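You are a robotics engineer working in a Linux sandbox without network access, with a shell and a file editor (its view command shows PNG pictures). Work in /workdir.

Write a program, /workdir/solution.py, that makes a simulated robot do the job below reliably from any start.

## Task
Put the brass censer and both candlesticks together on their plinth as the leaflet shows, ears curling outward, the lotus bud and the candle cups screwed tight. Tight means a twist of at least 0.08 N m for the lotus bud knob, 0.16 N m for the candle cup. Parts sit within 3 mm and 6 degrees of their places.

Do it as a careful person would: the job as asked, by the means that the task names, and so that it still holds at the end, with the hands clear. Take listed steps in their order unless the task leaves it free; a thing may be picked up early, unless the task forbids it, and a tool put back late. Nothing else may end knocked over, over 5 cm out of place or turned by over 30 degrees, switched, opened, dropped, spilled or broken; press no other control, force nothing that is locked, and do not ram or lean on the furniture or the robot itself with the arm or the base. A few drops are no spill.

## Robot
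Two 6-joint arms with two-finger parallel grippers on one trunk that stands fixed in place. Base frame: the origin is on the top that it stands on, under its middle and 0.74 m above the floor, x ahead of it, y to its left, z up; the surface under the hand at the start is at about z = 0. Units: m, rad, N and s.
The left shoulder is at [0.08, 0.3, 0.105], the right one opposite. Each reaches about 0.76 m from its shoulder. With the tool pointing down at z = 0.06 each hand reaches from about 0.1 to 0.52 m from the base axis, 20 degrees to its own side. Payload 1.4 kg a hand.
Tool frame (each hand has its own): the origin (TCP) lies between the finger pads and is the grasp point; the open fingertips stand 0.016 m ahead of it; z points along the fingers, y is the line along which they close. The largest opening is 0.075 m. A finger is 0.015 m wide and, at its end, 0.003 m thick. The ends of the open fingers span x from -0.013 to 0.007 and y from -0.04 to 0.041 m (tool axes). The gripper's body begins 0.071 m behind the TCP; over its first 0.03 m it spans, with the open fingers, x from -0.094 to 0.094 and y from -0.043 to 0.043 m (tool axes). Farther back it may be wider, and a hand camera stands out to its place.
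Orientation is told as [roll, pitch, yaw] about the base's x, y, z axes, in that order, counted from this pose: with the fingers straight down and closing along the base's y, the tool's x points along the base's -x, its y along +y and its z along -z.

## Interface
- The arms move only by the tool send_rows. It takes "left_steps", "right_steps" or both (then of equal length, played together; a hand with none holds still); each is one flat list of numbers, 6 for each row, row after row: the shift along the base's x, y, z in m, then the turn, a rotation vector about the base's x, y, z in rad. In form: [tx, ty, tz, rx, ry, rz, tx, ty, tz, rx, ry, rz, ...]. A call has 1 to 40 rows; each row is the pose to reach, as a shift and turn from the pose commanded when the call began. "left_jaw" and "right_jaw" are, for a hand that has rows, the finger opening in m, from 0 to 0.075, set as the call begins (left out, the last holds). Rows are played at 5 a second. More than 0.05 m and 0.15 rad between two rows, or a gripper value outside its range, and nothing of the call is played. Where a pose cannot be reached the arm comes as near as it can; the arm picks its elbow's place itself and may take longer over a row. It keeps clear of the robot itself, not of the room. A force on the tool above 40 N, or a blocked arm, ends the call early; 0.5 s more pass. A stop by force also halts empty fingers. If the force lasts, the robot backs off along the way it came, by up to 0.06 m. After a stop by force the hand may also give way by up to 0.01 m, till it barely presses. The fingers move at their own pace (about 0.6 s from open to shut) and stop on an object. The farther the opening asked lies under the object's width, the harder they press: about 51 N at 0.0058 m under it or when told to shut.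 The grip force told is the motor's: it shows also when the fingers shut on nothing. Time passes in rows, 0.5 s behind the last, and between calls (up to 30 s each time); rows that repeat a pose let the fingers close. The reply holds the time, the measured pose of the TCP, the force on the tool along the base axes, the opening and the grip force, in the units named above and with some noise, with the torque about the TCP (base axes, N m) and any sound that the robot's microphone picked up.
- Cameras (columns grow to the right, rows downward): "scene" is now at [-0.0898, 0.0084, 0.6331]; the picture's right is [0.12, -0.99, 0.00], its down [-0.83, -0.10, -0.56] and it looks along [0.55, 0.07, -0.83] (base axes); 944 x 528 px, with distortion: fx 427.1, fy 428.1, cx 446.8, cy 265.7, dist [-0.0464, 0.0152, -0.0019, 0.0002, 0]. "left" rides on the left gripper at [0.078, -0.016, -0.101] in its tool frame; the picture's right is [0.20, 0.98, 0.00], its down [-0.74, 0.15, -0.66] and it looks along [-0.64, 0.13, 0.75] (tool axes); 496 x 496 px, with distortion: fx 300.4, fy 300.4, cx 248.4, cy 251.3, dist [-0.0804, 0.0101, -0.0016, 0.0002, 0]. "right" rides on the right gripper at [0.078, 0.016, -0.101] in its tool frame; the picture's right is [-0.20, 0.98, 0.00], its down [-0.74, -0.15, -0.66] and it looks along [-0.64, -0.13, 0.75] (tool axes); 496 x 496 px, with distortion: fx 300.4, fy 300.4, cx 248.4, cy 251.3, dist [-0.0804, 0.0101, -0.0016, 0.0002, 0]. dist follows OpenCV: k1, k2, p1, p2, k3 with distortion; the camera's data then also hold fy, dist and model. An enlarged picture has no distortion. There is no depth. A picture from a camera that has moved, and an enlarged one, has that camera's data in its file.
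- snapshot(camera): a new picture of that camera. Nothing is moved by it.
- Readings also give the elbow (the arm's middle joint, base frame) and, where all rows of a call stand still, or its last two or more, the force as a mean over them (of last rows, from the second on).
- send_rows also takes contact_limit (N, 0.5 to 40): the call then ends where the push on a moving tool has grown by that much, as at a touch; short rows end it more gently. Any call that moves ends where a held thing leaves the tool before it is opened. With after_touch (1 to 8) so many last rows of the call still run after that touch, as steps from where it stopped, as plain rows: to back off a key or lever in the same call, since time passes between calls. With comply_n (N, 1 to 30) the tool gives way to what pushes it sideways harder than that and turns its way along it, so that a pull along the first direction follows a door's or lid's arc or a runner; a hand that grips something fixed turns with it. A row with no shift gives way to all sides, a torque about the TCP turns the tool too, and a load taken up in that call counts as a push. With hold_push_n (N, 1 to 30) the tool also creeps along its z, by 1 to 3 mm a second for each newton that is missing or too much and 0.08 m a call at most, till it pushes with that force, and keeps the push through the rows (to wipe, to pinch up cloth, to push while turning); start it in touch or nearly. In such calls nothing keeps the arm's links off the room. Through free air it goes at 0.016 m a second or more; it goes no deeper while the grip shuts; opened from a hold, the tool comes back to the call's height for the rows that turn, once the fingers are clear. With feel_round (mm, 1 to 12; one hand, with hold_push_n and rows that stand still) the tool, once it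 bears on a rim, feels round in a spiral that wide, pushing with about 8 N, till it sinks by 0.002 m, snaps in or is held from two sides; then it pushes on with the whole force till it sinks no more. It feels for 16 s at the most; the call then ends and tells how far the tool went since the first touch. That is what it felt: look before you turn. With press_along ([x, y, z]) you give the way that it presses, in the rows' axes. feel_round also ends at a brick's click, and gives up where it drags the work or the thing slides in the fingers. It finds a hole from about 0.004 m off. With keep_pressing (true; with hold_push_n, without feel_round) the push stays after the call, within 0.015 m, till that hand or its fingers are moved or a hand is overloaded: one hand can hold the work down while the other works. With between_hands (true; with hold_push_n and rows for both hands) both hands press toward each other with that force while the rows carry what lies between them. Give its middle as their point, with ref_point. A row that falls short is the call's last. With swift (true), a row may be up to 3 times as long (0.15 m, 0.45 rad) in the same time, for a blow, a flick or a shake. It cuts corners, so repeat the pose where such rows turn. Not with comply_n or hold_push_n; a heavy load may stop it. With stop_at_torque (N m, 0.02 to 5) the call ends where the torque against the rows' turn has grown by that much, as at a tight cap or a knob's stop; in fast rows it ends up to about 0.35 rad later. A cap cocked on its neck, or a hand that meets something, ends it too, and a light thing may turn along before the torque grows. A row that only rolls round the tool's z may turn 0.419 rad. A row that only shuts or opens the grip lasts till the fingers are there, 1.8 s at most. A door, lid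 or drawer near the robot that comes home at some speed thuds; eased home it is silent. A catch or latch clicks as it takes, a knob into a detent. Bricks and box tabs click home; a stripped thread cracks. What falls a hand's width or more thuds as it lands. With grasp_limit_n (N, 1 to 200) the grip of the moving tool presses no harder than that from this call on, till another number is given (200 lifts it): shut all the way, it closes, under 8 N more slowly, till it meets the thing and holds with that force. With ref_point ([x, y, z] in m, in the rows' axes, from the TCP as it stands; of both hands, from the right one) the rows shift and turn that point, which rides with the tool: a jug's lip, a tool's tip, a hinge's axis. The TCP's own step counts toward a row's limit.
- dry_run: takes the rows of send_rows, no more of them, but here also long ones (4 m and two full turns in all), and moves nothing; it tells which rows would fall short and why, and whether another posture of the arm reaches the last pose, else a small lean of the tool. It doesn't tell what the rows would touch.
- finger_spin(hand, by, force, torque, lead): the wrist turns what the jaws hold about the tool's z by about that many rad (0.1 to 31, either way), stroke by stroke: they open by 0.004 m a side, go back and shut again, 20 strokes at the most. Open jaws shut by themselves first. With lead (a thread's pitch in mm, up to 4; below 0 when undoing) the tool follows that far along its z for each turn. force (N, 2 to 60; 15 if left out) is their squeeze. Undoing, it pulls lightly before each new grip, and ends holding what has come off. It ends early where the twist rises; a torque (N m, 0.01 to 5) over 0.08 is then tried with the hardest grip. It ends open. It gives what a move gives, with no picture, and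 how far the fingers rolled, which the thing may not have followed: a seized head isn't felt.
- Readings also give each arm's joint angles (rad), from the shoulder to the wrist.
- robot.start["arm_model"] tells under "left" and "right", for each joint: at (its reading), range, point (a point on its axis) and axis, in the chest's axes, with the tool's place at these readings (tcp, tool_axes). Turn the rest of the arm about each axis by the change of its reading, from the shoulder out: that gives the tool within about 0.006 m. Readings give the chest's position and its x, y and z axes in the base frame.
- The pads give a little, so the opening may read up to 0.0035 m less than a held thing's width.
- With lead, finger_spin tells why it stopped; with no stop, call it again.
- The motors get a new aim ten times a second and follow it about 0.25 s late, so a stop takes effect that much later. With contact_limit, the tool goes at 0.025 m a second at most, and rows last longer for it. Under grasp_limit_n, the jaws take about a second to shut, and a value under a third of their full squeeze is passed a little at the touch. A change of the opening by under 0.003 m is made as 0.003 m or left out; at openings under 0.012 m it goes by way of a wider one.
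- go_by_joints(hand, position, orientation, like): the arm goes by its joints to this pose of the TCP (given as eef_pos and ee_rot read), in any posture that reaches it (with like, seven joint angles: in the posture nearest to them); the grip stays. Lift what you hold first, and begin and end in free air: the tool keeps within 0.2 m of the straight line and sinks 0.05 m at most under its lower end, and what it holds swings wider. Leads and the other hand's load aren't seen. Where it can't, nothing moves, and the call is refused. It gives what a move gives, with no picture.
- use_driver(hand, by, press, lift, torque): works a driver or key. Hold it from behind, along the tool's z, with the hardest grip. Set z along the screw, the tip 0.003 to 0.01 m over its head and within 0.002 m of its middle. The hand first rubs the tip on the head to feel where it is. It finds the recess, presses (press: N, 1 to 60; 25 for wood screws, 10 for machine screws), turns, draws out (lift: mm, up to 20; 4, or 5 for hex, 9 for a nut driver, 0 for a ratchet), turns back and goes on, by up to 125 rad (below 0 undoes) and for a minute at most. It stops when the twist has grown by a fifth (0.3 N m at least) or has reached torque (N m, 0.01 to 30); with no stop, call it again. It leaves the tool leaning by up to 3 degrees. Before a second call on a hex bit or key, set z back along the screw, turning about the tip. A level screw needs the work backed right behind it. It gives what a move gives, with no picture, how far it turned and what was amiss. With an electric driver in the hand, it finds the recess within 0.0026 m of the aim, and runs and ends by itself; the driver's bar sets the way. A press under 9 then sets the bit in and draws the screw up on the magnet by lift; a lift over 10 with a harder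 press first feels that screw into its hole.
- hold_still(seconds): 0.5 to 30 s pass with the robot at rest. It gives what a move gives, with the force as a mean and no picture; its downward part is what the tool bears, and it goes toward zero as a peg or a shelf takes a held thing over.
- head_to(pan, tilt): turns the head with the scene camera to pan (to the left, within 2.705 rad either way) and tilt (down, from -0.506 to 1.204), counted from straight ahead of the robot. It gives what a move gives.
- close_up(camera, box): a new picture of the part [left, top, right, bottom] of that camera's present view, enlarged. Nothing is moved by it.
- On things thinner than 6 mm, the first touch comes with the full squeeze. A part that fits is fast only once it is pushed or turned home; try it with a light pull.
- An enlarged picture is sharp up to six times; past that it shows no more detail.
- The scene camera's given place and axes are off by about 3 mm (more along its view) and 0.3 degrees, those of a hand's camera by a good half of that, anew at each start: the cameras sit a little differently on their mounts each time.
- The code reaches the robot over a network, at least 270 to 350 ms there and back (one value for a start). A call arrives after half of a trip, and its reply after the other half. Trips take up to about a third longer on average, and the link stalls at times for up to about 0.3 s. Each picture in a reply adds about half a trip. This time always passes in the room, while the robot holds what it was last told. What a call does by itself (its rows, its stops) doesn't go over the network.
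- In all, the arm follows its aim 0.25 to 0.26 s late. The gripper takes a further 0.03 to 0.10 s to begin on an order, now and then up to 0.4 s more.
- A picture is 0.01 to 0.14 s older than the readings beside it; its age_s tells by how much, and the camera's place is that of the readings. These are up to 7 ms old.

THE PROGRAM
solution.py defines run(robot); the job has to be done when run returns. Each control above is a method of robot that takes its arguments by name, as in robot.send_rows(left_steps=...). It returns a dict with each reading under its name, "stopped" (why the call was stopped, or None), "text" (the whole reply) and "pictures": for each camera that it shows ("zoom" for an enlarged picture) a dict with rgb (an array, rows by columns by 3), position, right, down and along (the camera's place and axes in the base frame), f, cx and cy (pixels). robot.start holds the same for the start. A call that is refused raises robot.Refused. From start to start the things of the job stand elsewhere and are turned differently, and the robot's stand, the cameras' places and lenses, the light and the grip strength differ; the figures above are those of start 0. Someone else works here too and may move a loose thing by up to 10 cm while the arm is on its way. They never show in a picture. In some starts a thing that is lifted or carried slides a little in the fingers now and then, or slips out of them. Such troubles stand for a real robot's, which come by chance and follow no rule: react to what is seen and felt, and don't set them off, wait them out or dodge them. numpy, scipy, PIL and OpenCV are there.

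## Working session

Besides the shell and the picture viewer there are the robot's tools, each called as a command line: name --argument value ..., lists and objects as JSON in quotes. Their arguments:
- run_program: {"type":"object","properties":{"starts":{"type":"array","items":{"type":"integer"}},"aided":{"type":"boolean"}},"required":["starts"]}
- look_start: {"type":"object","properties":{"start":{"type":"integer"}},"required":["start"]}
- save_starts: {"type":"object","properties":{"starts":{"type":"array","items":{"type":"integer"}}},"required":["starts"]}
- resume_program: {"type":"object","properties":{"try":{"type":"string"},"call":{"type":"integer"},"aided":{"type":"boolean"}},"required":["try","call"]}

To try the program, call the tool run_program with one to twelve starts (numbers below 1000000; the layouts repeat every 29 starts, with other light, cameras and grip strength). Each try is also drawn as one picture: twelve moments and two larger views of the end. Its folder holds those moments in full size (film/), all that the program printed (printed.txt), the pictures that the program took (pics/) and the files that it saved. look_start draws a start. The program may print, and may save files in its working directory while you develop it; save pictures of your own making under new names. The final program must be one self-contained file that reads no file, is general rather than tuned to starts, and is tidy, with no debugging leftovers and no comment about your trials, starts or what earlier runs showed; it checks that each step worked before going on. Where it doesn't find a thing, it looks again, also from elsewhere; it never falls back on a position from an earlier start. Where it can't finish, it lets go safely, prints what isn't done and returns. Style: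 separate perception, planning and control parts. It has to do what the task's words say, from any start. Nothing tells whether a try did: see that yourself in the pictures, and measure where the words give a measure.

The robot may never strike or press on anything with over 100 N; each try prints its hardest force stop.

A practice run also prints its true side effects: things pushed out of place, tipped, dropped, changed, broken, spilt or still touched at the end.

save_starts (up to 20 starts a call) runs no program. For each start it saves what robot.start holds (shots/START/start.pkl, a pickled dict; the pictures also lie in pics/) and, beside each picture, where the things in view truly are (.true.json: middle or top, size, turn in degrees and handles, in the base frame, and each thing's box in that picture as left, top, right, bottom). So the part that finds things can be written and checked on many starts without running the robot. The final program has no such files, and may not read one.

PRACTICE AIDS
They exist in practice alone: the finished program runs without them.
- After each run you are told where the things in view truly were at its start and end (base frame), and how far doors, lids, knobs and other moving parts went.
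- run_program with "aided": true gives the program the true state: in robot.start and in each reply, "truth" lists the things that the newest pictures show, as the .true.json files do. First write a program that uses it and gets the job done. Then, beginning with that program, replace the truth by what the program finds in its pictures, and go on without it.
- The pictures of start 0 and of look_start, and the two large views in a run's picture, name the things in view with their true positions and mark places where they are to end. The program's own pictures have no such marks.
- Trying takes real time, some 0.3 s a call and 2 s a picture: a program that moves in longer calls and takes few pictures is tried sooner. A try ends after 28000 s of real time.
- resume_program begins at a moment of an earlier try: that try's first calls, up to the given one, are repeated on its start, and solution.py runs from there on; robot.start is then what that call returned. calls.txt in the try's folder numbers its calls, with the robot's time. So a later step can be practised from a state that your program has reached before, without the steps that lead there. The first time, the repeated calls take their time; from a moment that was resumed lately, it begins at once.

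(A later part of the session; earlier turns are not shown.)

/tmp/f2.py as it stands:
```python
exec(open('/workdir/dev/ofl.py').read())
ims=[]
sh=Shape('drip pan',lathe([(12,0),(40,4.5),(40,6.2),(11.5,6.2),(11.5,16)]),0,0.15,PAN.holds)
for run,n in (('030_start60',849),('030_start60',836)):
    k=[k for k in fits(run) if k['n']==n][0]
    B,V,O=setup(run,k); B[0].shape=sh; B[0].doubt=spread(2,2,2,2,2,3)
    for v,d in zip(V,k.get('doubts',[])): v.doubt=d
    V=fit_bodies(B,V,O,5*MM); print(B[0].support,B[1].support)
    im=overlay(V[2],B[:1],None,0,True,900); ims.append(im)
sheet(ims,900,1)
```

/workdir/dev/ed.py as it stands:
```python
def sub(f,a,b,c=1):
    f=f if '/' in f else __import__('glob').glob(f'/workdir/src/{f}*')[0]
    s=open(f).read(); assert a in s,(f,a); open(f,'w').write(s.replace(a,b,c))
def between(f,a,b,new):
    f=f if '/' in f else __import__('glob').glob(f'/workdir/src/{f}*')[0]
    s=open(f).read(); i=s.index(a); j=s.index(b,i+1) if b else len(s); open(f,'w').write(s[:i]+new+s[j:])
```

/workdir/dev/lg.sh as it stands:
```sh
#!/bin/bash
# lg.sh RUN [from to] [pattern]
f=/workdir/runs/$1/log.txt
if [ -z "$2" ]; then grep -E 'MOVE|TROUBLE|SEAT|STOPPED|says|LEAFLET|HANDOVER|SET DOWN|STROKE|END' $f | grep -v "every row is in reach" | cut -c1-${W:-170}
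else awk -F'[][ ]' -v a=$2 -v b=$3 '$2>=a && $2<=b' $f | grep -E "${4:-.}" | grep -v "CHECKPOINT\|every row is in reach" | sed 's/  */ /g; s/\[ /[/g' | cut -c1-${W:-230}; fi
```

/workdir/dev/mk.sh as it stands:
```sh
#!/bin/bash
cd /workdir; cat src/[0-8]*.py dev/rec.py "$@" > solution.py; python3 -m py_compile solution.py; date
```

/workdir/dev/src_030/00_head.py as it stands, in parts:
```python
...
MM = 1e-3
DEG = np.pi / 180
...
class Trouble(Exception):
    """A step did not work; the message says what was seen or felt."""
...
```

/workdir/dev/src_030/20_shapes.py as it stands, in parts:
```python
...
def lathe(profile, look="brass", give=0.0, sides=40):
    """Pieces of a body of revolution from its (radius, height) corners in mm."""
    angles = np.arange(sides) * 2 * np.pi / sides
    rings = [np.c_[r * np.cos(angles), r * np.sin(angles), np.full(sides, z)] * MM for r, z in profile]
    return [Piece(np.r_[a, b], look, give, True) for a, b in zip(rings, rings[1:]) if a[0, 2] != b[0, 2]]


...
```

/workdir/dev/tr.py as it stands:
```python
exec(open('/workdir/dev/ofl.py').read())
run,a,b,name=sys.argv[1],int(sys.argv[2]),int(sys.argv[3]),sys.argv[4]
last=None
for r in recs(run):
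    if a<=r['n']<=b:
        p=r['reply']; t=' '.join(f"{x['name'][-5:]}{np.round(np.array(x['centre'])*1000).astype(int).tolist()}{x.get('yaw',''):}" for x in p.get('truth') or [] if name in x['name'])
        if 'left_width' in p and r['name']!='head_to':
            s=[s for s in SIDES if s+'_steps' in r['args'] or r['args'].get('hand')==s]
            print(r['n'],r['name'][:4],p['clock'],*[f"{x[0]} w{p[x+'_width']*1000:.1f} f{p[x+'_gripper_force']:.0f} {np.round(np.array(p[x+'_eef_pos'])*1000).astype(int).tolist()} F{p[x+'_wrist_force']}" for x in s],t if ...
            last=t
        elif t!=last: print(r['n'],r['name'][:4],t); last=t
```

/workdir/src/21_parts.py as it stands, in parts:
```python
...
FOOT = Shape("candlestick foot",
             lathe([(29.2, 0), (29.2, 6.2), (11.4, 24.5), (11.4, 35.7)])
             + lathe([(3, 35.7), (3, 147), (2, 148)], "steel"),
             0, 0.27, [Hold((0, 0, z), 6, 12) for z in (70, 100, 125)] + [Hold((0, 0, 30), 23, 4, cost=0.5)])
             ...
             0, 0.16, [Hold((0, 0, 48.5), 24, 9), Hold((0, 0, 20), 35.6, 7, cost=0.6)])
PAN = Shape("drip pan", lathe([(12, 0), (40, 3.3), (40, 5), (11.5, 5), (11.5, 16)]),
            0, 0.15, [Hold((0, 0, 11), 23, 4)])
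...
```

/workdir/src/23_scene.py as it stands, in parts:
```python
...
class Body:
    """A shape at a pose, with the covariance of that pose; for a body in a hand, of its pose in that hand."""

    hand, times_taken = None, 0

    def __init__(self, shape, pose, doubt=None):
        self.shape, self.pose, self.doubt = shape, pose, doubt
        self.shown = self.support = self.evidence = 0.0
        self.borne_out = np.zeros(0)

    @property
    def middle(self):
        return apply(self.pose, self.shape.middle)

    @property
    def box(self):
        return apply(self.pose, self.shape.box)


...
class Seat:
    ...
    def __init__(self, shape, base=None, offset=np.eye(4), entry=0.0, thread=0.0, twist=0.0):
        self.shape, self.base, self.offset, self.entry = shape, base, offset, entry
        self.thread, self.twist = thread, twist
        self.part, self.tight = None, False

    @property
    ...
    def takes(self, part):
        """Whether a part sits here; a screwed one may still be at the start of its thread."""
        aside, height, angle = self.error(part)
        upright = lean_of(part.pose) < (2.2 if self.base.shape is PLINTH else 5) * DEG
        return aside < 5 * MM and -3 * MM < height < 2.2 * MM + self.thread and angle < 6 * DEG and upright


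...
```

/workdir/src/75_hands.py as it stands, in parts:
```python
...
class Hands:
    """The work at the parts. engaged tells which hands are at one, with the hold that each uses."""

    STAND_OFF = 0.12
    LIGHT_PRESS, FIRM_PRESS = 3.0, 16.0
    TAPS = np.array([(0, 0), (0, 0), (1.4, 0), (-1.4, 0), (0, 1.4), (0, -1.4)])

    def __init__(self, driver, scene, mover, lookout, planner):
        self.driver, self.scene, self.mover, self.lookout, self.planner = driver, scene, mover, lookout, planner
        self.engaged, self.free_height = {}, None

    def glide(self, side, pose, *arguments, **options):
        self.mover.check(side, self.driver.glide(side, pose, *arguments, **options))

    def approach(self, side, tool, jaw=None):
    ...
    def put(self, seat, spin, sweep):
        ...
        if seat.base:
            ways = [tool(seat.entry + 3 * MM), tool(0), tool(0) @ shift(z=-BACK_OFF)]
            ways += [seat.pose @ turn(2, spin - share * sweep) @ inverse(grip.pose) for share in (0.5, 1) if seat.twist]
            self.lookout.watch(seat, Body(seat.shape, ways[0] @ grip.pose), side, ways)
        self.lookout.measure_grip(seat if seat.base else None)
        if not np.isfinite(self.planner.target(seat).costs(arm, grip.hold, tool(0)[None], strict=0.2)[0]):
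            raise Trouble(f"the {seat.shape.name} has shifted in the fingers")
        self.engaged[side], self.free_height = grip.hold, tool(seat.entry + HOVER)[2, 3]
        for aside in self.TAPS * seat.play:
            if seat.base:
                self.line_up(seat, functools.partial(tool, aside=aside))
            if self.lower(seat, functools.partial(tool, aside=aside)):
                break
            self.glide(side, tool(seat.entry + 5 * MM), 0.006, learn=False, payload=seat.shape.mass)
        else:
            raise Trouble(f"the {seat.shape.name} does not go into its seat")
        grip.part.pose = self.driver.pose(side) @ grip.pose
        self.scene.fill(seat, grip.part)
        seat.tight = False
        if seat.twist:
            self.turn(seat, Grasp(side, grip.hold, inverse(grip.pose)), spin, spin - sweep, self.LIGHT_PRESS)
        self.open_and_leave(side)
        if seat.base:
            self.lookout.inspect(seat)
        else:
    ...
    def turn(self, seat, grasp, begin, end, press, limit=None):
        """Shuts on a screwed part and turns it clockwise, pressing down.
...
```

```bash
cd /workdir && export OMP_NUM_THREADS=1; sed -i 's/lathe(\[(12,0),(40,4.5),(40,6.2),(11.5,6.2),(11.5,16)\])/lathe([(28,0),(40,4.2),(40,6.2),(11.5,6.2),(11.5,16)])/' /tmp/f2.py; python3 /tmp/f2.py;  W=220 dev/lg.sh 030_start60 849 1100 | grep -v "settle\|scan\|CHECK\| grip \|doubt" | cut -c1-200 | head -60
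```

```text
0.8376933324490328 0.6537818947929572
0.7377246323455665 0.7933760083042072
[849 1492s] inspect p pan [0.5 1.6 1.5 0.2 0.8 0.1] 0.75 81:0.85,120:0.87,177:0.63 ERR[-0.1 0.1 1.7] | stack [0.5 -0.3 0.1 -0.1 -0.1 0. ] 0.59 46:0.52,104:0.45,85:0.80 cam[0.7 0.7 -1.1] cam[1.1 -2.9 -
[849 1492s] inspect p pan [0.4 1.1 3. 0.4 0.3 -0.2] 0.83 80:0.85,118:0.87,175:0.81 ERR[-0.3 -0.5 3.2] | stack [0.5 -0.5 0.1 -0.1 -0.1 -0. ] 0.50 48:0.40,103:0.43,81:0.64 cam[0.5 0.6 -0.2] cam[0.1 -0.4
[849 1492s] SEAT drip pan [1.7 3. 0.5] 0.5
[849 1492s] TROUBLE the drip pan does not sit right
[849 1492s] MOVE drip pan [0.19 0.344 0.109] right 0 75 0.8 (True, array([0.19 , 0.342, 0.106]))
[855 1502s] locate p pan [-0.6 -1.1 0.6 0.9 0.9 -0. ] 0.54 56:0.79,182:0.46 ERR[-0.7 -1.7 3.9] cam[-0.2 0.3 -0.7]
[855 1502s] locate p pan [-0.4 -1.1 0.4 0.5 0.6 0.5] 0.55 55:0.81,182:0.47 ERR[-0.5 -1.6 3.6] cam[-0.3 0.3 -0.6]
[855 1502s] locate p pan [-0.3 -0.9 0.4 0.5 0.6 -0.1] 0.56 57:0.80,173:0.48 ERR[-0.5 -1.4 3.6] cam[-0.5 0.3 -0.5]
[855 1502s] locate p pan [-0.3 -1.4 0.3 0.8 0.5 0.2] 0.56 53:0.76,172:0.50 ERR[-0.5 -1.9 3.6] cam[-0.4 0.3 -0.5]
[855 1502s] locate p pan [-0.4 -1.1 0.4 0.5 0.6 0.2] 0.54 64:0.77,173:0.46 ERR[-0.6 -1.6 3.7] cam[-0.3 0.4 -0.4]
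[855 1502s] locate p pan [-0.4 -1.1 0.4 0.6 0.8 -0.1] 0.55 54:0.79,177:0.48 ERR[-0.5 -1.6 3.6] cam[-0.4 0.4 -0.5]
[855 1502s] locate p pan [-0.3 -1. 0.4 0.8 0.3 0.1] 0.55 67:0.77,170:0.47 ERR[-0.6 -1.6 3.6] cam[-0.2 0.3 -0.5]
[861 1511s] at grasp [0.8 0.9 1.6 0.1 -0.1 -0.3]
[862 1513s] shut 0.0227 58.6
[863 1516s] lifted [-0.1 1.3 -0.3 0.3 0.1 -0. ] 0.0227
[868 1520s] watch left None
[877 1531s] miss [0.4 0.6 3.3 0.2 0.1 -0.2] 0.0227
[878 1535s] down 55 [-0. 1.4 9.3 1. -0.1 -0. ]
[884 1541s] miss [0.8 0.7 1.6 -0.3 0.1 -0. ] 0.0227
[887 1544s] miss [0.7 0.7 1.9 -0.2 0.1 -0.1] 0.0227
[890 1548s] miss [0.6 0.5 1.4 -0.3 0.2 -0.2] 0.0227
[891 1552s] down 55 [-0.3 1.7 8.7 1.2 -0.2 0.3]
[898 1559s] miss [1. 1. 3.1 -0. -0.1 -0.1] 0.0227
[902 1564s] miss [0.8 0.8 1.9 -0.1 -0.1 0.2] 0.0227
[905 1568s] miss [0.3 0.6 2.4 -0.3 -0. 0. ] 0.0227
[906 1572s] down 55 [0.6 2.1 8.5 1.3 -0.4 0. ]
[910 1575s] miss [-0.3 -0.9 1.5 -0.5 0.1 -0.1] 0.0227
[914 1580s] miss [0.3 2.2 2.7 0.1 -0.1 0.1] 0.0227
[917 1584s] miss [0. 1.5 1.3 -0.4 0. -0. ] 0.0227
[922 1591s] miss [0.5 -0.9 -0.2 -0.3 0. -0.2] 0.0227
[923 1595s] down 55 [-0.3 -0.2 7. 0.8 -0.2 0.2]
[930 1602s] miss [-0.3 1.6 3.7 0.1 0. 0. ] 0.0227
[933 1606s] miss [1. 0.7 2.4 -0.6 0. -0. ] 0.0227
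[937 1611s] miss [0.7 -0.9 0.9 0.2 -0. -0. ] 0.0227
[943 1618s] miss [-0.2 0.9 4.1 0.2 -0.1 -0. ] 0.0227
[944 1623s] down 55 [0.1 1.6 7.1 1.3 -0.4 -0.1]
[950 1628s] miss [0.2 -0.3 2.3 -0.3 0.2 0.2] 0.0227
[951 1632s] down 55 [0.6 1.1 7.1 0.7 -0.2 -0.2]
[952 1634s] TROUBLE the drip pan does not go into its seat
[955 1635s] blob scene [0.166 0.069 0.02 ] 0.012 None
[957 1638s] watch left None
[964 1646s] miss [0.9 0.7 3. 0.1 -0.1 -0.3] 0.0227
[971 1655s] miss [0.6 1. 3.6 0. -0.1 0. ] 0.0227
[975 1661s] miss [0.5 0.8 2.4 -0. -0.3 -0.2] 0.0227
[978 1665s] miss [-0.3 0.7 2. -0.1 -0.1 -0. ] 0.0227
[979 1669s] down 55 [-0.6 1.9 9.1 1.4 -0.4 0.1]
[986 1676s] miss [0.9 0.6 3.5 0.1 -0. -0.2] 0.0227
[993 1684s] miss [0.5 1.6 6.2 0.4 -0.1 0.3] 0.0227
[997 1689s] miss [0.5 0.7 2.3 -0. 0. -0.1] 0.0227
[1001 1694s] miss [0.1 0.2 1.2 -0.1 0. -0.1] 0.0227
[1002 1699s] down 55 [-1. 1.6 7.9 1.5 -0.3 0.4]
[1008 1704s] miss [-0.1 0.3 3. 0.1 -0. -0.1] 0.0227
[1009 1708s] down 55 [0.2 1.5 8.8 1.3 -0.4 -0.1]
[1015 1713s] miss [0.2 -1.3 0.7 -0.4 0.1 0.1] 0.0227
[1019 1718s] miss [1.4 2.1 4.8 0.1 -0.1 -0.1] 0.0227
[1023 1723s] miss [0.6 1. 1.5 0. -0.1 0. ] 0.0227
[1027 1728s] miss [0.4 0.7 1.6 -0.3 -0.2 -0.1] 0.0227
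[1028 1733s] down 55 [-0.1 1.8 8. 1.2 -0.4 0. ]
[1035 1739s] miss [1. 1.1 3.8 -0.1 -0. -0.1] 0.0227
[1040 1746s] miss [0.4 0.4 2.1 -0.1 0. -0. ] 0.0227
```

View /tmp/m.png

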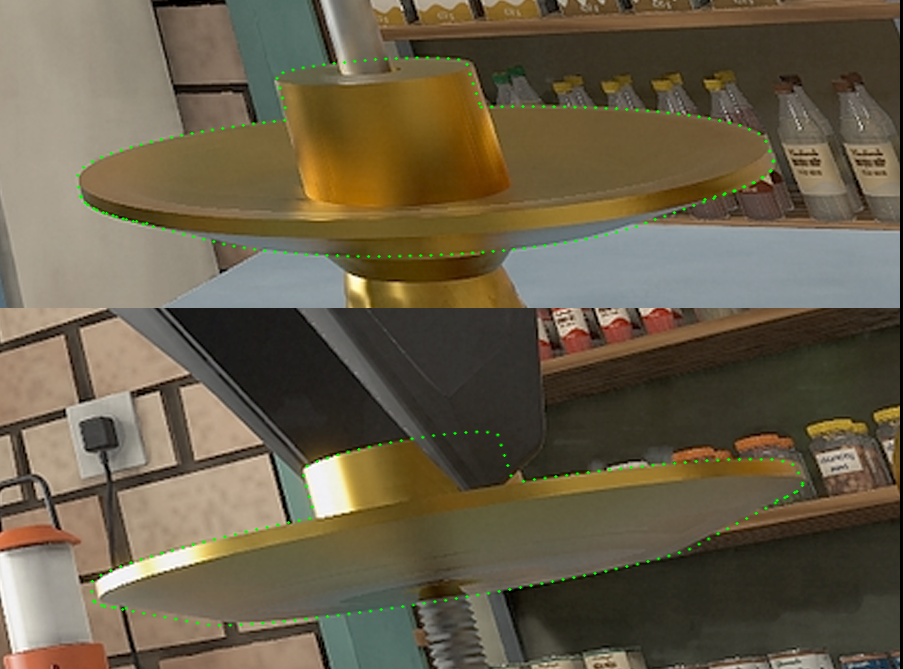

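```bash
cd /workdir && python3 dev/tr.py 030_start60 836 850 foot 2>&1 | cut -c1-260 | tail -8; python3 dev/tr.py 030_start60 849 849 pan 2>&1 | cut -c1-260 | tail -3; grep -h "inspect p pan" runs/030_start*/log.txt | awk '{for(i=1;i<=NF;i++) if($i=="stack"){for(j=i;j<=NF;j++) if($j ~ /\]$/){print $(j+1); break}}}' | sort -n | tr '\n' ' '
```

```text
837 send 1476.5 l w22.7 f59 [192, 340, 188] F[-0.1, -0.4, -0.9] 
841 send 1482.3 l w22.7 f59 [192, 340, 178] F[-0.2, 0.8, -0.4] 
842 send 1484.6 l w22.7 f59 [192, 339, 147] F[-0.1, 1.5, 0.2] 
843 send 1487.0 l w22.7 f59 [192, 339, 125] F[-2.9, 1.5, 7.3] 
844 send 1488.3 l w22.7 f59 [192, 339, 125] F[-2.1, 1.5, -2.0] 
845 send 1490.2 l w40.9 f0 [191, 340, 125] F[0.1, -0.4, -1.0] 
846 send 1492.0 l w40.9 f0 [179, 324, 158] F[-1.0, 1.1, -1.6] 
850 send 1497.5 l w40.9 f0 [150, 625, 268] F[0.1, 0.0, -1.6] 
849 clos p pan[190, 344, 114]-150.0 p pan[593, -68, 8]-56.0
0.50 0.59 0.64 0.66 0.67 0.68 0.69 0.69 0.69 0.69 0.70 0.71 0.71 0.72 0.72 0.72 0.73 0.73 0.74 0.74 0.75 0.75 0.75 0.75 0.76 0.76 0.77 0.77 0.77 0.78 
```

```bash
cd /workdir && cat > /tmp/e2.py <<'EOF'
exec(open('/workdir/dev/ed.py').read())
sub('21','lathe([(12, 0), (40, 3.3), (40, 5), (11.5, 5), (11.5, 16)])','lathe([(28, 0), (40, 4.2), (40, 6.2), (11.5, 6.2), (11.5, 16)])')
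sub('23','''        return aside < 5 * MM and -3 * MM < height < 2.2 * MM + self.thread and angle < 6 * DEG and upright
''','''        highest = 2.2 * MM + max(self.thread, 1.8 * MM * (self.base.shape is FOOT))
        return aside < 5 * MM and -3 * MM < height < highest and angle < 6 * DEG and upright
''')
sub('23','''        self.part, self.tight = None, False
''','''        self.part, self.tight, self.refusals = None, False, 0
''')
sub('23','''    @property
    def sway(self):''','''    def taps(self):
        """Where to try a part in turn: at the middle, then around it; farther out after the seat has refused it."""
        count, radius = ((4, 1.4), (6, 2.4), (8, 3.3))[self.refusals % 3]
        ring = turn(2, 2 * np.pi * np.arange(count) / count)[:, :2, 0] * radius * self.play
        return [(0, 0), (0, 0), *ring[::2], *ring[1::2]]

    @property
    def sway(self):''')
sub('75','''    TAPS = np.array([(0, 0), (0, 0), (1.4, 0), (-1.4, 0), (0, 1.4), (0, -1.4)])
''','')
sub('75','for aside in self.TAPS * seat.play:','for aside in seat.taps():')
sub('75','''        else:
            raise Trouble(f"the {seat.shape.name} does not go into its seat")''','''        else:
            seat.refusals += 1
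            raise Trouble(f"the {seat.shape.name} does not go into its seat")''')
EOF
python3 /tmp/e2.py; export OMP_NUM_THREADS=1; (python3 dev/plan_test.py $(seq 0 2 28) > /tmp/p1.txt 2>&1 &); python3 dev/plan_test.py $(seq 1 2 27) > /tmp/p2.txt 2>&1; sleep 30; sort -n /tmp/p1.txt /tmp/p2.txt | cut -c1-260
```

```text
0 bud:r52/2[l120][r75] stem? neck? cup:r38/1[r105][r75] cup:r30/1[r90][l75] 23s
1 bud:r68/2R bud:r60/2[r120][r75] cup:l30/1[l120][r75] cup? 26s
2 bud:l52/2[l120][l75] ear:l23/1>r105h6/5>l23h1/2(10s) stem:r52/0>l135h1/7>r75h0/2(26s) PAN!take cup:l30/1[l120][l75] cup? 51s
3 lid? bud:r98/4R(6s) bud:l75/1[r120][r75] stem? cup:l38/1[l120][l75] cup:r38/1[r135][r75] 32s
4 bud:l38/2R bud:l38/1[l120][l75] cup:l30/1[l120][l75] cup? 24s
5 bud? stem? cup:l45/1[l120][l75] cup:r38/1[r105][r75] 23s
6 bud:r30/6R bud:l38/1[l120][l75] ear:l30/1>r120h6/5>l15h1/3(15s) stem? cup:r30/1[r120][r75] cup:l38/1[l105][l75] 41s
7 bud:r52/1[r120][r75] ear? cup:l38/1[r120][r75] cup:r38/1[r120][r75] 20s
8 bud:l60/5[r135][r75] cup:l38/1[l120][l75] cup? 22s
9 bud? stem? cup:l38/1[l135][l75] cup:r38/1[r135][r75] 25s
10 bud:r98/2R bud:r52/2[l120][l75] ear:r8/1>l120h6/5>r30h1/2(13s) PAN!take cup:l30/1[r120][r75] cup? 38s
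11 bud? cup:l45/1[r135][r75] cup:r38/4[r105][r75] 20s
12 bud:r68/4[l120][l75] stem? cup:r45/1[r135][r75] cup:l38/1[l105][l75] 21s
13 FOOT!take bud:r68/10!HAND!HAND!HAND!HAND[r120][r75] stem? stem? cup:l45/1[l120][l75] cup:r38/1[r120][r75] 22s
14 bud:r38/2R bud:r38/1[l105][l75] ear:l23/3>r120h6/7>l8h0/5 cup:l30/1[l105][l75] cup? 26s
15 bud:r52/1[l120][l75] cup:l38/1[l135][l75] cup? 22s
16 bud:r68/2[l135][l75] cup:l38/1[l120][l75] cup? 25s
17 bud:r68/2[r120][r75] cup:l38/1[l120][l75] cup? 22s
18 bud:l68/2[l120][l75] cup:l38/1[l120][l75] cup? 21s
19 bud:r52/1[r135][r75] stem? NECK!take cup:l45/1[l135][l75] cup:r38/1[r105][r75] 20s
20 bud:r75/7[l105][l75] cup:l30/1[l120][l75] cup? 21s
21 bud:r82/2R bud:r60/1[l120][l75] cup:l38/1[l120][l75] cup? 28s
22 bud:r98/4R bud:r52/1[l120][l75] ear:r38/3>l38h2/5 stem? cup:l52/1[r120][r75] cup? 27s
23 bud:r52/1[r120][r75] ear:r30/1>l68h2/8 neck? cup:l38/1[l120][l75] cup:l52/1[r120][r75] 23s
24 bud:l38/2R bud:l38/1[l135][l75] cup:l38/1[l120][l75] cup? 18s
25 bud:r68/3R bud:r52/2[r120][r75] cup:l52/1[r135][r75] cup? 19s
27 bud:l75/3R bud:l52/2[l120][l75] cup:l38/1[l135][l75] cup? 28s
```

```bash
cd /workdir && export OMP_NUM_THREADS=1; (python3 dev/plan_ck.py 030_start60 030_start68 > /tmp/p1.txt 2>&1 &); python3 dev/plan_ck.py 030_start77 030_start71 030_start55 030_start91; sleep 10; cat /tmp/p1.txt
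```

```text
030_start77 bud:r68/1[r135][r75] cup:l45/1[l135][l75] cup:r38/1[r105][r75] 40s
030_start71 bud:r90/11SETR bud:r82/2R(8s) bud:r52/1[r120][r75] cup:l45/1[l120][l75] cup:r38/1[r120][r75] 38s
030_start55 bud:l60/2[l105][l75] cup:l38/1[l120][l75] cup:l38/1[l105][l75] 22s
030_start91 bud:l45/5R bud:l52/1[l120][l75] cup:r52/1[l120][l75] cup:l38/1[l120][l75] 29s
030_start60 bud:l52/2[l105][l75] ear:l30/0>r120h6/5>l23h1/2(15s) stem:r30/0>l135h1/6>r75h0/2(33s) pan:r45/1R cup:l30/1[l105][l75] cup:l38/6[l60][l45] 73s
030_start68 bud:l82/3R bud:l52/1[l120][l75] ear:r15/1>l128h6/6>r30h1/3(11s) cup:r38/1[r120][r75] cup:l45/1[l105][l75] 39s
26 bud:l38/2R bud:l38/1[l105][l75] cup:l38/1[l120][l75] cup? 26s
28 bud:r60/1[l120][l75] ear:r15/1>l135h6/6>r30h1/3(15s) NECK!take cup:l38/1[r120][r75] cup? 48s
```

```bash
cd /workdir && dev/mk.sh dev/few.py && cp solution.py /tmp/sol_032.py && rm -rf dev/src_032 && cp -r src dev/src_032 && cat dev/few.py
```

```text
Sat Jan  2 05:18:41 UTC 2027
Job.TRIES_FOR_A_STEP=9
```

run_program --starts '[112,107,98,89,101,97,100,86,93,80]' --aided true

```text
start 112: the program ran to its end; ended at 2319 s after 1265 calls; force stops 0; side effects: none; picture: runs/032_start112/film.png
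truly, at the start (base frame, m): altar plinth middle [0.251, -0.209, 0.013], turned -93.0 degrees; censer stand middle [0.4, -0.167, 0.028], turned -46.0 degrees; censer bowl middle [0.348, 0.059, 0.038], turned -87.0 degrees; censer ear middle [0.201, -0.476, 0.048], turned -58.0 degrees; censer ear middle [0.239, -0.452, 0.048], turned -58.0 degrees; censer lid middle [0.21, -0.712, 0.022], turned -88.0 degrees; candlestick foot middle [0.348, 0.201, 0.074], turned -100.0 degrees; fluted stem middle [0.125, 0.049, 0.025], turned 161.0 degrees; drip pan middle [0.472, 0.079, 0.008], turned 171.0 degrees; plain neck middle [0.352, 0.313, 0.019], turned 129.0 degrees; candlestick foot middle [0.444, -0.34, 0.074], turned -93.0 degrees; fluted stem middle [0.431, -0.514, 0.025], turned -71.0 degrees; drip pan middle [0.478, -0.637, 0.008], turned -43.0 degrees; plain neck middle [0.55, -0.488, 0.019], turned 69.0 degrees; lotus bud knob middle [0.058, -0.466, 0.013], turned -141.0 degrees; candle cup middle [0.441, -0.071, 0.017], turned -80.0 degrees
truly, at the end (base frame, m): altar plinth middle [0.251, -0.209, 0.013], turned -93.0 degrees; censer stand middle [0.25, -0.209, 0.048], turned -93.0 degrees; censer bowl middle [0.25, -0.209, 0.103], turned -96.0 degrees; censer ear middle [0.258, -0.143, 0.139], turned 84.0 degrees; censer ear middle [0.243, -0.276, 0.139], turned -96.0 degrees; censer lid middle [0.251, -0.21, 0.155], turned -171.0 degrees; candlestick foot middle [0.257, -0.076, 0.094], turned 68.0 degrees; fluted stem middle [0.257, -0.076, 0.081], turned -17.0 degrees; drip pan middle [0.257, -0.076, 0.114], turned -21.0 degrees; plain neck middle [0.257, -0.076, 0.141], turned -94.0 degrees; candlestick foot middle [0.244, -0.34, 0.094], turned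 134.0 degrees; fluted stem middle [0.244, -0.34, 0.081], turned 115.0 degrees; drip pan middle [0.244, -0.34, 0.114], turned 139.0 degrees; plain neck middle [0.244, -0.34, 0.141], turned -167.0 degrees; lotus bud knob middle [0.251, -0.21, 0.188], turned 53.0 degrees; candle cup middle [0.257, -0.076, 0.177], turned 135.0 degrees
The censer and both candlesticks are assembled on the plinth.

start 107: the program ran to its end; ended at 2321 s after 1273 calls; force stops 0; side effects: none; picture: runs/032_start107/film.png
truly, at the start (base frame, m): altar plinth middle [0.288, 0.262, 0.013], turned -92.0 degrees; censer stand middle [0.463, 0.332, 0.028], turned -77.0 degrees; censer bowl middle [0.313, 0.539, 0.038], turned 107.0 degrees; censer ear middle [0.264, -0.007, 0.048], turned -74.0 degrees; censer ear middle [0.307, 0.005, 0.048], turned -74.0 degrees; censer lid middle [0.103, -0.079, 0.022], turned 145.0 degrees; candlestick foot middle [0.503, 0.568, 0.074], turned 34.0 degrees; fluted stem middle [0.107, 0.563, 0.025], turned -121.0 degrees; drip pan middle [0.35, 0.743, 0.008], turned -33.0 degrees; plain neck middle [0.038, 0.544, 0.019], turned -34.0 degrees; candlestick foot middle [0.127, 0.115, 0.074], turned -18.0 degrees; fluted stem middle [0.276, -0.269, 0.025], turned -63.0 degrees; drip pan middle [0.501, -0.055, 0.008], turned 180.0 degrees; plain neck middle [0.429, 0.199, 0.019], turned 13.0 degrees; lotus bud knob middle [0.174, 0.046, 0.013], turned -7.0 degrees; candle cup middle [0.099, 0.471, 0.017], turned 94.0 degrees
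truly, at the end (base frame, m): altar plinth middle [0.288, 0.262, 0.013], turned -92.0 degrees; censer stand middle [0.287, 0.263, 0.048], turned -93.0 degrees; censer bowl middle [0.287, 0.263, 0.103], turned 85.0 degrees; censer ear middle [0.282, 0.197, 0.139], turned -95.0 degrees; censer ear middle [0.293, 0.329, 0.139], turned 85.0 degrees; censer lid middle [0.288, 0.263, 0.155], turned 28.0 degrees; candlestick foot middle [0.291, 0.394, 0.094], turned -163.0 degrees; fluted stem middle [0.284, 0.129, 0.081], turned -67.0 degrees; drip pan middle [0.292, 0.394, 0.114], turned 82.0 degrees; plain neck middle [0.284, 0.13, 0.141], turned 19.0 degrees; candlestick foot middle [0.284, 0.129, 0.094], turned -7.0 degrees; fluted stem middle [0.291, 0.394, 0.081], turned -173.0 degrees; drip pan middle [0.284, 0.13, 0.114], turned 39.0 degrees; plain neck middle [0.292, 0.394, 0.141], turned -98.0 degrees; lotus bud knob middle [0.288, 0.263, 0.188], turned 31.0 degrees; candle cup middle [0.291, 0.394, 0.177], turned -164.0 degrees
The censer and both candlesticks are assembled on the plinth.

start 98: the program ran to its end; ended at 2086 s after 1109 calls; force stops 0; side effects: none; picture: runs/032_start98/film.png
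truly, at the start (base frame, m): altar plinth middle [0.251, -0.205, 0.013], turned -95.0 degrees; censer stand middle [0.413, -0.254, 0.028], turned -64.0 degrees; censer bowl middle [0.26, 0.062, 0.038], turned 19.0 degrees; censer ear middle [0.113, -0.456, 0.048], turned -104.0 degrees; censer ear middle [0.156, -0.467, 0.048], turned -104.0 degrees; censer lid middle [0.107, -0.17, 0.022], turned -166.0 degrees; candlestick foot middle [0.393, -0.134, 0.074], turned -107.0 degrees; fluted stem middle [0.259, 0.304, 0.025], turned 153.0 degrees; drip pan middle [0.405, 0.048, 0.008], turned 15.0 degrees; plain neck middle [0.188, 0.246, 0.019], turned 19.0 degrees; candlestick foot middle [0.416, -0.357, 0.074], turned 171.0 degrees; fluted stem middle [0.193, -0.591, 0.025], turned -115.0 degrees; drip pan middle [0.349, -0.584, 0.008], turned 167.0 degrees; plain neck middle [0.008, -0.519, 0.019], turned -132.0 degrees; candle cup middle [0.356, 0.316, 0.017], turned -25.0 degrees; candle cup middle [0.291, -0.43, 0.017], turned 170.0 degrees
truly, at the end (base frame, m): altar plinth middle [0.251, -0.205, 0.013], turned -95.0 degrees; censer stand middle [0.25, -0.206, 0.048], turned -96.0 degrees; censer bowl middle [0.25, -0.205, 0.103], turned -94.0 degrees; censer ear middle [0.255, -0.139, 0.139], turned 86.0 degrees; censer ear middle [0.244, -0.272, 0.139], turned -94.0 degrees; censer lid middle [0.25, -0.205, 0.155], turned 158.0 degrees; candlestick foot middle [0.263, -0.072, 0.094], turned -171.0 degrees; fluted stem middle [0.263, -0.073, 0.081], turned -33.0 degrees; drip pan middle [0.263, -0.072, 0.114], turned -96.0 degrees; plain neck middle [0.263, -0.072, 0.141], turned -77.0 degrees; candlestick foot middle [0.239, -0.337, 0.094], turned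 96.0 degrees; fluted stem middle [0.239, -0.337, 0.081], turned -114.0 degrees; drip pan middle [0.239, -0.337, 0.114], turned 138.0 degrees; plain neck middle [0.239, -0.337, 0.141], turned -73.0 degrees; lotus bud knob middle [0.25, -0.205, 0.188], turned 51.0 degrees; candle cup middle [0.263, -0.072, 0.177], turned -161.0 degrees
The censer and both candlesticks are assembled on the plinth.

start 89: the program ran to its end; ended at 2637 s after 1428 calls; force stops 0; side effects: none; picture: runs/032_start89/film.png
truly, at the start (base frame, m): altar plinth middle [0.321, 0.36, 0.013], turned 7.0 degrees; censer stand middle [0.318, 0.138, 0.028], turned 127.0 degrees; censer bowl middle [0.294, 0.562, 0.038], turned -7.0 degrees; censer ear middle [0.166, 0.056, 0.048], turned -92.0 degrees; censer ear middle [0.211, 0.054, 0.048], turned -92.0 degrees; censer lid middle [0.197, -0.166, 0.022], turned 82.0 degrees; candlestick foot middle [0.459, 0.669, 0.074], turned 95.0 degrees; fluted stem middle [0.139, 0.638, 0.025], turned 72.0 degrees; drip pan middle [0.511, 0.563, 0.008], turned -171.0 degrees; plain neck middle [0.125, 0.468, 0.019], turned -67.0 degrees; candlestick foot middle [0.462, 0.129, 0.074], turned -99.0 degrees; fluted stem middle [0.159, 0.134, 0.025], turned -6.0 degrees; drip pan middle [0.593, -0.068, 0.008], turned -56.0 degrees; plain neck middle [0.339, -0.08, 0.019], turned 103.0 degrees; lotus bud knob middle [0.426, 0.058, 0.013], turned -92.0 degrees; candle cup middle [0.203, 0.778, 0.017], turned 53.0 degrees
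truly, at the end (base frame, m): altar plinth middle [0.321, 0.359, 0.013], turned 7.0 degrees; censer stand middle [0.321, 0.359, 0.048], turned -175.0 degrees; censer bowl middle [0.321, 0.359, 0.103], turned 3.0 degrees; censer ear middle [0.387, 0.361, 0.139], turned 3.0 degrees; censer ear middle [0.255, 0.356, 0.139], turned -177.0 degrees; censer lid middle [0.321, 0.36, 0.155], turned 77.0 degrees; candlestick foot middle [0.453, 0.376, 0.094], turned -23.0 degrees; fluted stem middle [0.453, 0.375, 0.081], turned -78.0 degrees; drip pan middle [0.19, 0.346, 0.114], turned 126.0 degrees; plain neck middle [0.19, 0.346, 0.141], turned -114.0 degrees; candlestick foot middle [0.19, 0.345, 0.094], turned -130.0 degrees; fluted stem middle [0.19, 0.346, 0.081], turned -36.0 degrees; drip pan middle [0.453, 0.375, 0.114], turned -175.0 degrees; plain neck middle [0.452, 0.375, 0.141], turned 89.0 degrees; lotus bud knob middle [0.321, 0.36, 0.188], turned 132.0 degrees; candle cup middle [0.453, 0.376, 0.177], turned -92.0 degrees
The censer and both candlesticks are assembled on the plinth.

start 101: the program ran to its end; ended at 2198 s after 1226 calls; force stops 0; side effects: none; picture: runs/032_start101/film.png
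truly, at the start (base frame, m): altar plinth middle [0.148, 0.143, 0.013], turned 7.0 degrees; censer stand middle [0.322, -0.013, 0.028], turned -5.0 degrees; censer bowl middle [0.177, 0.429, 0.038], turned -132.0 degrees; censer ear middle [0.13, -0.183, 0.048], turned -70.0 degrees; censer ear middle [0.172, -0.168, 0.048], turned -70.0 degrees; censer lid middle [0.051, -0.157, 0.022], turned -175.0 degrees; candlestick foot middle [0.507, 0.389, 0.074], turned 43.0 degrees; fluted stem middle [0.484, 0.513, 0.025], turned 100.0 degrees; drip pan middle [0.353, 0.396, 0.008], turned 85.0 degrees; plain neck middle [0.399, 0.482, 0.019], turned 76.0 degrees; candlestick foot middle [0.173, -0.045, 0.074], turned 54.0 degrees; fluted stem middle [0.244, -0.268, 0.025], turned -1.0 degrees; drip pan middle [0.337, -0.137, 0.008], turned -116.0 degrees; plain neck middle [0.357, -0.361, 0.019], turned 164.0 degrees; lotus bud knob middle [0.388, -0.237, 0.013], turned 55.0 degrees; candle cup middle [0.386, 0.538, 0.017], turned -141.0 degrees
truly, at the end (base frame, m): altar plinth middle [0.148, 0.144, 0.013], turned 7.0 degrees; censer stand middle [0.148, 0.144, 0.048], turned 6.0 degrees; censer bowl middle [0.148, 0.145, 0.103], turned -175.0 degrees; censer ear middle [0.214, 0.15, 0.139], turned 5.0 degrees; censer ear middle [0.081, 0.139, 0.139], turned -175.0 degrees; censer lid middle [0.148, 0.145, 0.155], turned 82.0 degrees; candlestick foot middle [0.278, 0.16, 0.094], turned -38.0 degrees; fluted stem middle [0.017, 0.129, 0.081], turned 120.0 degrees; drip pan middle [0.017, 0.129, 0.114], turned 119.0 degrees; plain neck middle [0.017, 0.129, 0.141], turned 65.0 degrees; candlestick foot middle [0.017, 0.129, 0.094], turned 135.0 degrees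; fluted stem middle [0.278, 0.16, 0.081], turned -175.0 degrees; drip pan middle [0.278, 0.16, 0.114], turned 26.0 degrees; plain neck middle [0.278, 0.16, 0.141], turned 81.0 degrees; lotus bud knob middle [0.148, 0.145, 0.188], turned -72.0 degrees; candle cup middle [0.278, 0.16, 0.177], turned -31.0 degrees
The censer and both candlesticks are assembled on the plinth.

start 97: the program ran to its end; ended at 2133 s after 1153 calls; force stops 0; side effects: none; picture: runs/032_start97/film.png
truly, at the start (base frame, m): altar plinth middle [0.26, 0.081, 0.013], turned -87.0 degrees; censer stand middle [0.44, 0.09, 0.028], turned 180.0 degrees; censer bowl middle [0.449, 0.582, 0.038], turned -62.0 degrees; censer ear middle [0.275, -0.218, 0.048], turned -127.0 degrees; censer ear middle [0.311, -0.246, 0.048], turned -127.0 degrees; censer lid middle [0.149, -0.23, 0.022], turned -70.0 degrees; candlestick foot middle [0.402, 0.227, 0.074], turned 50.0 degrees; fluted stem middle [0.268, 0.388, 0.025], turned -138.0 degrees; drip pan middle [0.55, 0.346, 0.008], turned 58.0 degrees; plain neck middle [0.348, 0.482, 0.019], turned -8.0 degrees; candlestick foot middle [0.38, 0.009, 0.074], turned -175.0 degrees; fluted stem middle [0.32, -0.367, 0.025], turned -66.0 degrees; drip pan middle [0.394, -0.106, 0.008], turned 105.0 degrees; plain neck middle [0.398, -0.388, 0.019], turned -40.0 degrees; lotus bud knob middle [0.115, -0.109, 0.013], turned -26.0 degrees; candle cup middle [0.398, 0.422, 0.017], turned 58.0 degrees
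truly, at the end (base frame, m): altar plinth middle [0.26, 0.081, 0.013], turned -87.0 degrees; censer stand middle [0.261, 0.081, 0.048], turned 93.0 degrees; censer bowl middle [0.261, 0.081, 0.103], turned -90.0 degrees; censer ear middle [0.261, 0.148, 0.139], turned 90.0 degrees; censer ear middle [0.261, 0.015, 0.139], turned -90.0 degrees; censer lid middle [0.26, 0.082, 0.155], turned -44.0 degrees; candlestick foot middle [0.254, 0.213, 0.094], turned 92.0 degrees; fluted stem middle [0.254, 0.213, 0.081], turned 22.0 degrees; drip pan middle [0.254, 0.213, 0.114], turned -97.0 degrees; plain neck middle [0.254, 0.213, 0.141], turned -163.0 degrees; candlestick foot middle [0.268, -0.052, 0.094], turned -58.0 degrees; fluted stem middle [0.267, -0.052, 0.081], turned -85.0 degrees; drip pan middle [0.267, -0.051, 0.114], turned 12.0 degrees; plain neck middle [0.267, -0.051, 0.141], turned -60.0 degrees; lotus bud knob middle [0.26, 0.082, 0.188], turned 87.0 degrees; candle cup middle [0.254, 0.213, 0.177], turned -67.0 degrees
The censer and both candlesticks are assembled on the plinth.

start 100: the program ran to its end; ended at 2242 s after 1190 calls; force stops 0; side effects: none; picture: runs/032_start100/film.png
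truly, at the start (base frame, m): altar plinth middle [0.3, -0.053, 0.013], turned 76.0 degrees; censer stand middle [0.465, -0.11, 0.028], turned 23.0 degrees; censer bowl middle [0.218, 0.271, 0.038], turned -8.0 degrees; censer ear middle [0.252, -0.297, 0.048], turned -91.0 degrees; censer ear middle [0.297, -0.298, 0.048], turned -91.0 degrees; censer lid middle [0.573, -0.348, 0.022], turned 28.0 degrees; candlestick foot middle [0.612, 0.319, 0.074], turned -20.0 degrees; drip pan middle [0.415, 0.256, 0.008], turned 55.0 degrees; plain neck middle [0.325, 0.244, 0.019], turned 117.0 degrees; candlestick foot middle [0.369, -0.292, 0.074], turned 91.0 degrees; drip pan middle [0.46, -0.241, 0.008], turned -95.0 degrees; plain neck middle [0.109, -0.172, 0.019], turned -44.0 degrees; lotus bud knob middle [0.166, -0.303, 0.012], turned -122.0 degrees; candle cup middle [0.41, 0.382, 0.017], turned -29.0 degrees; candle cup middle [0.134, -0.524, 0.017], turned 40.0 degrees; ear block middle [0.275, -0.287, 0.013], turned -91.0 degrees
truly, at the end (base frame, m): altar plinth middle [0.3, -0.053, 0.013], turned 76.0 degrees; censer stand middle [0.299, -0.053, 0.048], turned 76.0 degrees; censer bowl middle [0.299, -0.053, 0.103], turned -106.0 degrees; censer ear middle [0.281, -0.117, 0.139], turned -106.0 degrees; censer ear middle [0.317, 0.011, 0.139], turned 74.0 degrees; censer lid middle [0.3, -0.053, 0.155], turned -20.0 degrees; candlestick foot middle [0.331, 0.076, 0.094], turned -105.0 degrees; fluted stem middle [0.331, 0.077, 0.081], turned -123.0 degrees; drip pan middle [0.331, 0.077, 0.114], turned -166.0 degrees; plain neck middle [0.331, 0.077, 0.141], turned -104.0 degrees; candlestick foot middle [0.268, -0.182, 0.094], turned 23.0 degrees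; fluted stem middle [0.269, -0.182, 0.081], turned 70.0 degrees; drip pan middle [0.269, -0.182, 0.114], turned 153.0 degrees; plain neck middle [0.269, -0.182, 0.141], turned -159.0 degrees; lotus bud knob middle [0.3, -0.053, 0.188], turned 18.0 degrees; candle cup middle [0.331, 0.076, 0.177], turned 143.0 degrees
The censer and both candlesticks are assembled on the plinth.

start 86: the program ran to its end; ended at 2127 s after 1141 calls; force stops 0; side effects: none; picture: runs/032_start86/film.png
truly, at the start (base frame, m): altar plinth middle [0.29, 0.07, 0.013], turned -90.0 degrees; censer stand middle [0.448, 0.151, 0.028], turned 128.0 degrees; censer bowl middle [0.228, 0.397, 0.038], turned -76.0 degrees; censer ear middle [0.114, -0.166, 0.048], turned -75.0 degrees; censer ear middle [0.157, -0.155, 0.048], turned -75.0 degrees; censer lid middle [0.255, -0.415, 0.022], turned 8.0 degrees; candlestick foot middle [0.156, 0.136, 0.074], turned 125.0 degrees; fluted stem middle [0.235, 0.581, 0.025], turned 170.0 degrees; drip pan middle [0.42, 0.284, 0.008], turned 79.0 degrees; plain neck middle [0.169, 0.243, 0.019], turned -6.0 degrees; candlestick foot middle [0.537, -0.319, 0.074], turned -2.0 degrees; fluted stem middle [0.394, -0.307, 0.025], turned -119.0 degrees; drip pan middle [0.38, -0.199, 0.008], turned -131.0 degrees; plain neck middle [0.558, -0.141, 0.019], turned 90.0 degrees; lotus bud knob middle [0.324, -0.306, 0.013], turned -104.0 degrees; candle cup middle [0.4, 0.518, 0.017], turned 156.0 degrees
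truly, at the end (base frame, m): altar plinth middle [0.29, 0.07, 0.013], turned -90.0 degrees; censer stand middle [0.289, 0.071, 0.048], turned 90.0 degrees; censer bowl middle [0.289, 0.07, 0.103], turned -90.0 degrees; censer ear middle [0.289, 0.137, 0.139], turned 90.0 degrees; censer ear middle [0.289, 0.004, 0.139], turned -90.0 degrees; censer lid middle [0.289, 0.07, 0.155], turned 52.0 degrees; candlestick foot middle [0.291, 0.202, 0.094], turned -151.0 degrees; fluted stem middle [0.291, 0.203, 0.081], turned -1.0 degrees; drip pan middle [0.291, 0.203, 0.114], turned -46.0 degrees; plain neck middle [0.288, -0.063, 0.141], turned 168.0 degrees; candlestick foot middle [0.289, -0.063, 0.094], turned -111.0 degrees; fluted stem middle [0.289, -0.063, 0.081], turned 129.0 degrees; drip pan middle [0.288, -0.063, 0.114], turned 104.0 degrees; plain neck middle [0.291, 0.203, 0.141], turned 8.0 degrees; lotus bud knob middle [0.289, 0.07, 0.188], turned 173.0 degrees; candle cup middle [0.291, 0.202, 0.177], turned 17.0 degrees
The censer and both candlesticks are assembled on the plinth.

start 93: the program ran to its end; ended at 2301 s after 1208 calls; force stops 0; side effects: none; picture: runs/032_start93/film.png
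truly, at the start (base frame, m): altar plinth middle [0.292, 0.078, 0.013], turned -89.0 degrees; censer stand middle [0.115, 0.017, 0.028], turned 80.0 degrees; censer bowl middle [0.322, 0.322, 0.038], turned -180.0 degrees; censer ear middle [0.142, -0.184, 0.048], turned -116.0 degrees; censer ear middle [0.183, -0.203, 0.048], turned -116.0 degrees; censer lid middle [0.279, -0.194, 0.022], turned -102.0 degrees; candlestick foot middle [0.408, 0.055, 0.074], turned 46.0 degrees; drip pan middle [0.519, 0.442, 0.008], turned -132.0 degrees; plain neck middle [0.429, 0.493, 0.019], turned -109.0 degrees; candlestick foot middle [0.449, -0.059, 0.074], turned -91.0 degrees; fluted stem middle [0.275, -0.398, 0.025], turned 102.0 degrees; drip pan middle [0.388, -0.24, 0.008], turned 120.0 degrees; plain neck middle [0.39, -0.152, 0.019], turned -29.0 degrees; lotus bud knob middle [0.54, -0.226, 0.013], turned -42.0 degrees; candle cup middle [0.321, 0.555, 0.017], turned -12.0 degrees; candle cup middle [0.339, -0.395, 0.017], turned -25.0 degrees
truly, at the end (base frame, m): altar plinth middle [0.292, 0.078, 0.013], turned -89.0 degrees; censer stand middle [0.292, 0.078, 0.048], turned 90.0 degrees; censer bowl middle [0.292, 0.078, 0.103], turned 89.0 degrees; censer ear middle [0.291, 0.012, 0.139], turned -91.0 degrees; censer ear middle [0.293, 0.145, 0.139], turned 89.0 degrees; censer lid middle [0.291, 0.078, 0.155], turned 160.0 degrees; candlestick foot middle [0.288, 0.21, 0.094], turned -82.0 degrees; fluted stem middle [0.288, 0.21, 0.081], turned 141.0 degrees; drip pan middle [0.297, -0.054, 0.114], turned -71.0 degrees; plain neck middle [0.289, 0.21, 0.141], turned 51.0 degrees; candlestick foot middle [0.296, -0.053, 0.094], turned -151.0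 degrees; fluted stem middle [0.297, -0.053, 0.081], turned 0.0 degrees; drip pan middle [0.288, 0.21, 0.114], turned -20.0 degrees; plain neck middle [0.297, -0.053, 0.141], turned 139.0 degrees; lotus bud knob middle [0.291, 0.078, 0.188], turned 49.0 degrees; candle cup middle [0.288, 0.21, 0.177], turned 165.0 degrees
The censer and both candlesticks are assembled on the plinth.

start 80: the program ran to its end; ended at 2289 s after 1242 calls; force stops 0; side effects: none; picture: runs/032_start80/film.png
truly, at the start (base frame, m): altar plinth middle [0.291, 0.071, 0.013], turned -88.0 degrees; censer stand middle [0.461, 0.12, 0.028], turned 125.0 degrees; censer bowl middle [0.334, 0.348, 0.038], turned -90.0 degrees; censer ear middle [0.145, -0.193, 0.048], turned -97.0 degrees; censer ear middle [0.189, -0.198, 0.048], turned -97.0 degrees; censer lid middle [0.385, -0.375, 0.022], turned 60.0 degrees; candlestick foot middle [0.131, 0.015, 0.074], turned -81.0 degrees; drip pan middle [0.181, 0.489, 0.008], turned -5.0 degrees; plain neck middle [0.466, 0.46, 0.019], turned 18.0 degrees; candlestick foot middle [0.441, -0.078, 0.074], turned -139.0 degrees; fluted stem middle [0.191, -0.261, 0.025], turned -55.0 degrees; drip pan middle [0.379, -0.19, 0.008], turned -102.0 degrees; plain neck middle [0.293, -0.261, 0.019], turned 82.0 degrees; lotus bud knob middle [0.209, -0.337, 0.013], turned 26.0 degrees; candle cup middle [0.565, 0.38, 0.017], turned -83.0 degrees; ear block middle [0.168, -0.185, 0.013], turned -97.0 degrees
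truly, at the end (base frame, m): altar plinth middle [0.291, 0.071, 0.013], turned -88.0 degrees; censer stand middle [0.29, 0.07, 0.048], turned 92.0 degrees; censer bowl middle [0.29, 0.07, 0.103], turned -91.0 degrees; censer ear middle [0.29, 0.136, 0.139], turned 89.0 degrees; censer ear middle [0.289, 0.004, 0.139], turned -91.0 degrees; censer lid middle [0.291, 0.07, 0.155], turned -25.0 degrees; candlestick foot middle [0.286, 0.202, 0.094], turned -8.0 degrees; fluted stem middle [0.287, 0.202, 0.081], turned 60.0 degrees; drip pan middle [0.286, 0.202, 0.114], turned 117.0 degrees; plain neck middle [0.286, 0.202, 0.141], turned 175.0 degrees; candlestick foot middle [0.297, -0.061, 0.094], turned -126.0 degrees; fluted stem middle [0.298, -0.06, 0.081], turned -114.0 degrees; drip pan middle [0.297, -0.06, 0.114], turned 141.0 degrees; plain neck middle [0.298, -0.06, 0.141], turned 9.0 degrees; lotus bud knob middle [0.291, 0.07, 0.188], turned 109.0 degrees; candle cup middle [0.286, 0.202, 0.177], turned 138.0 degrees
The censer and both candlesticks are assembled on the plinth.
```

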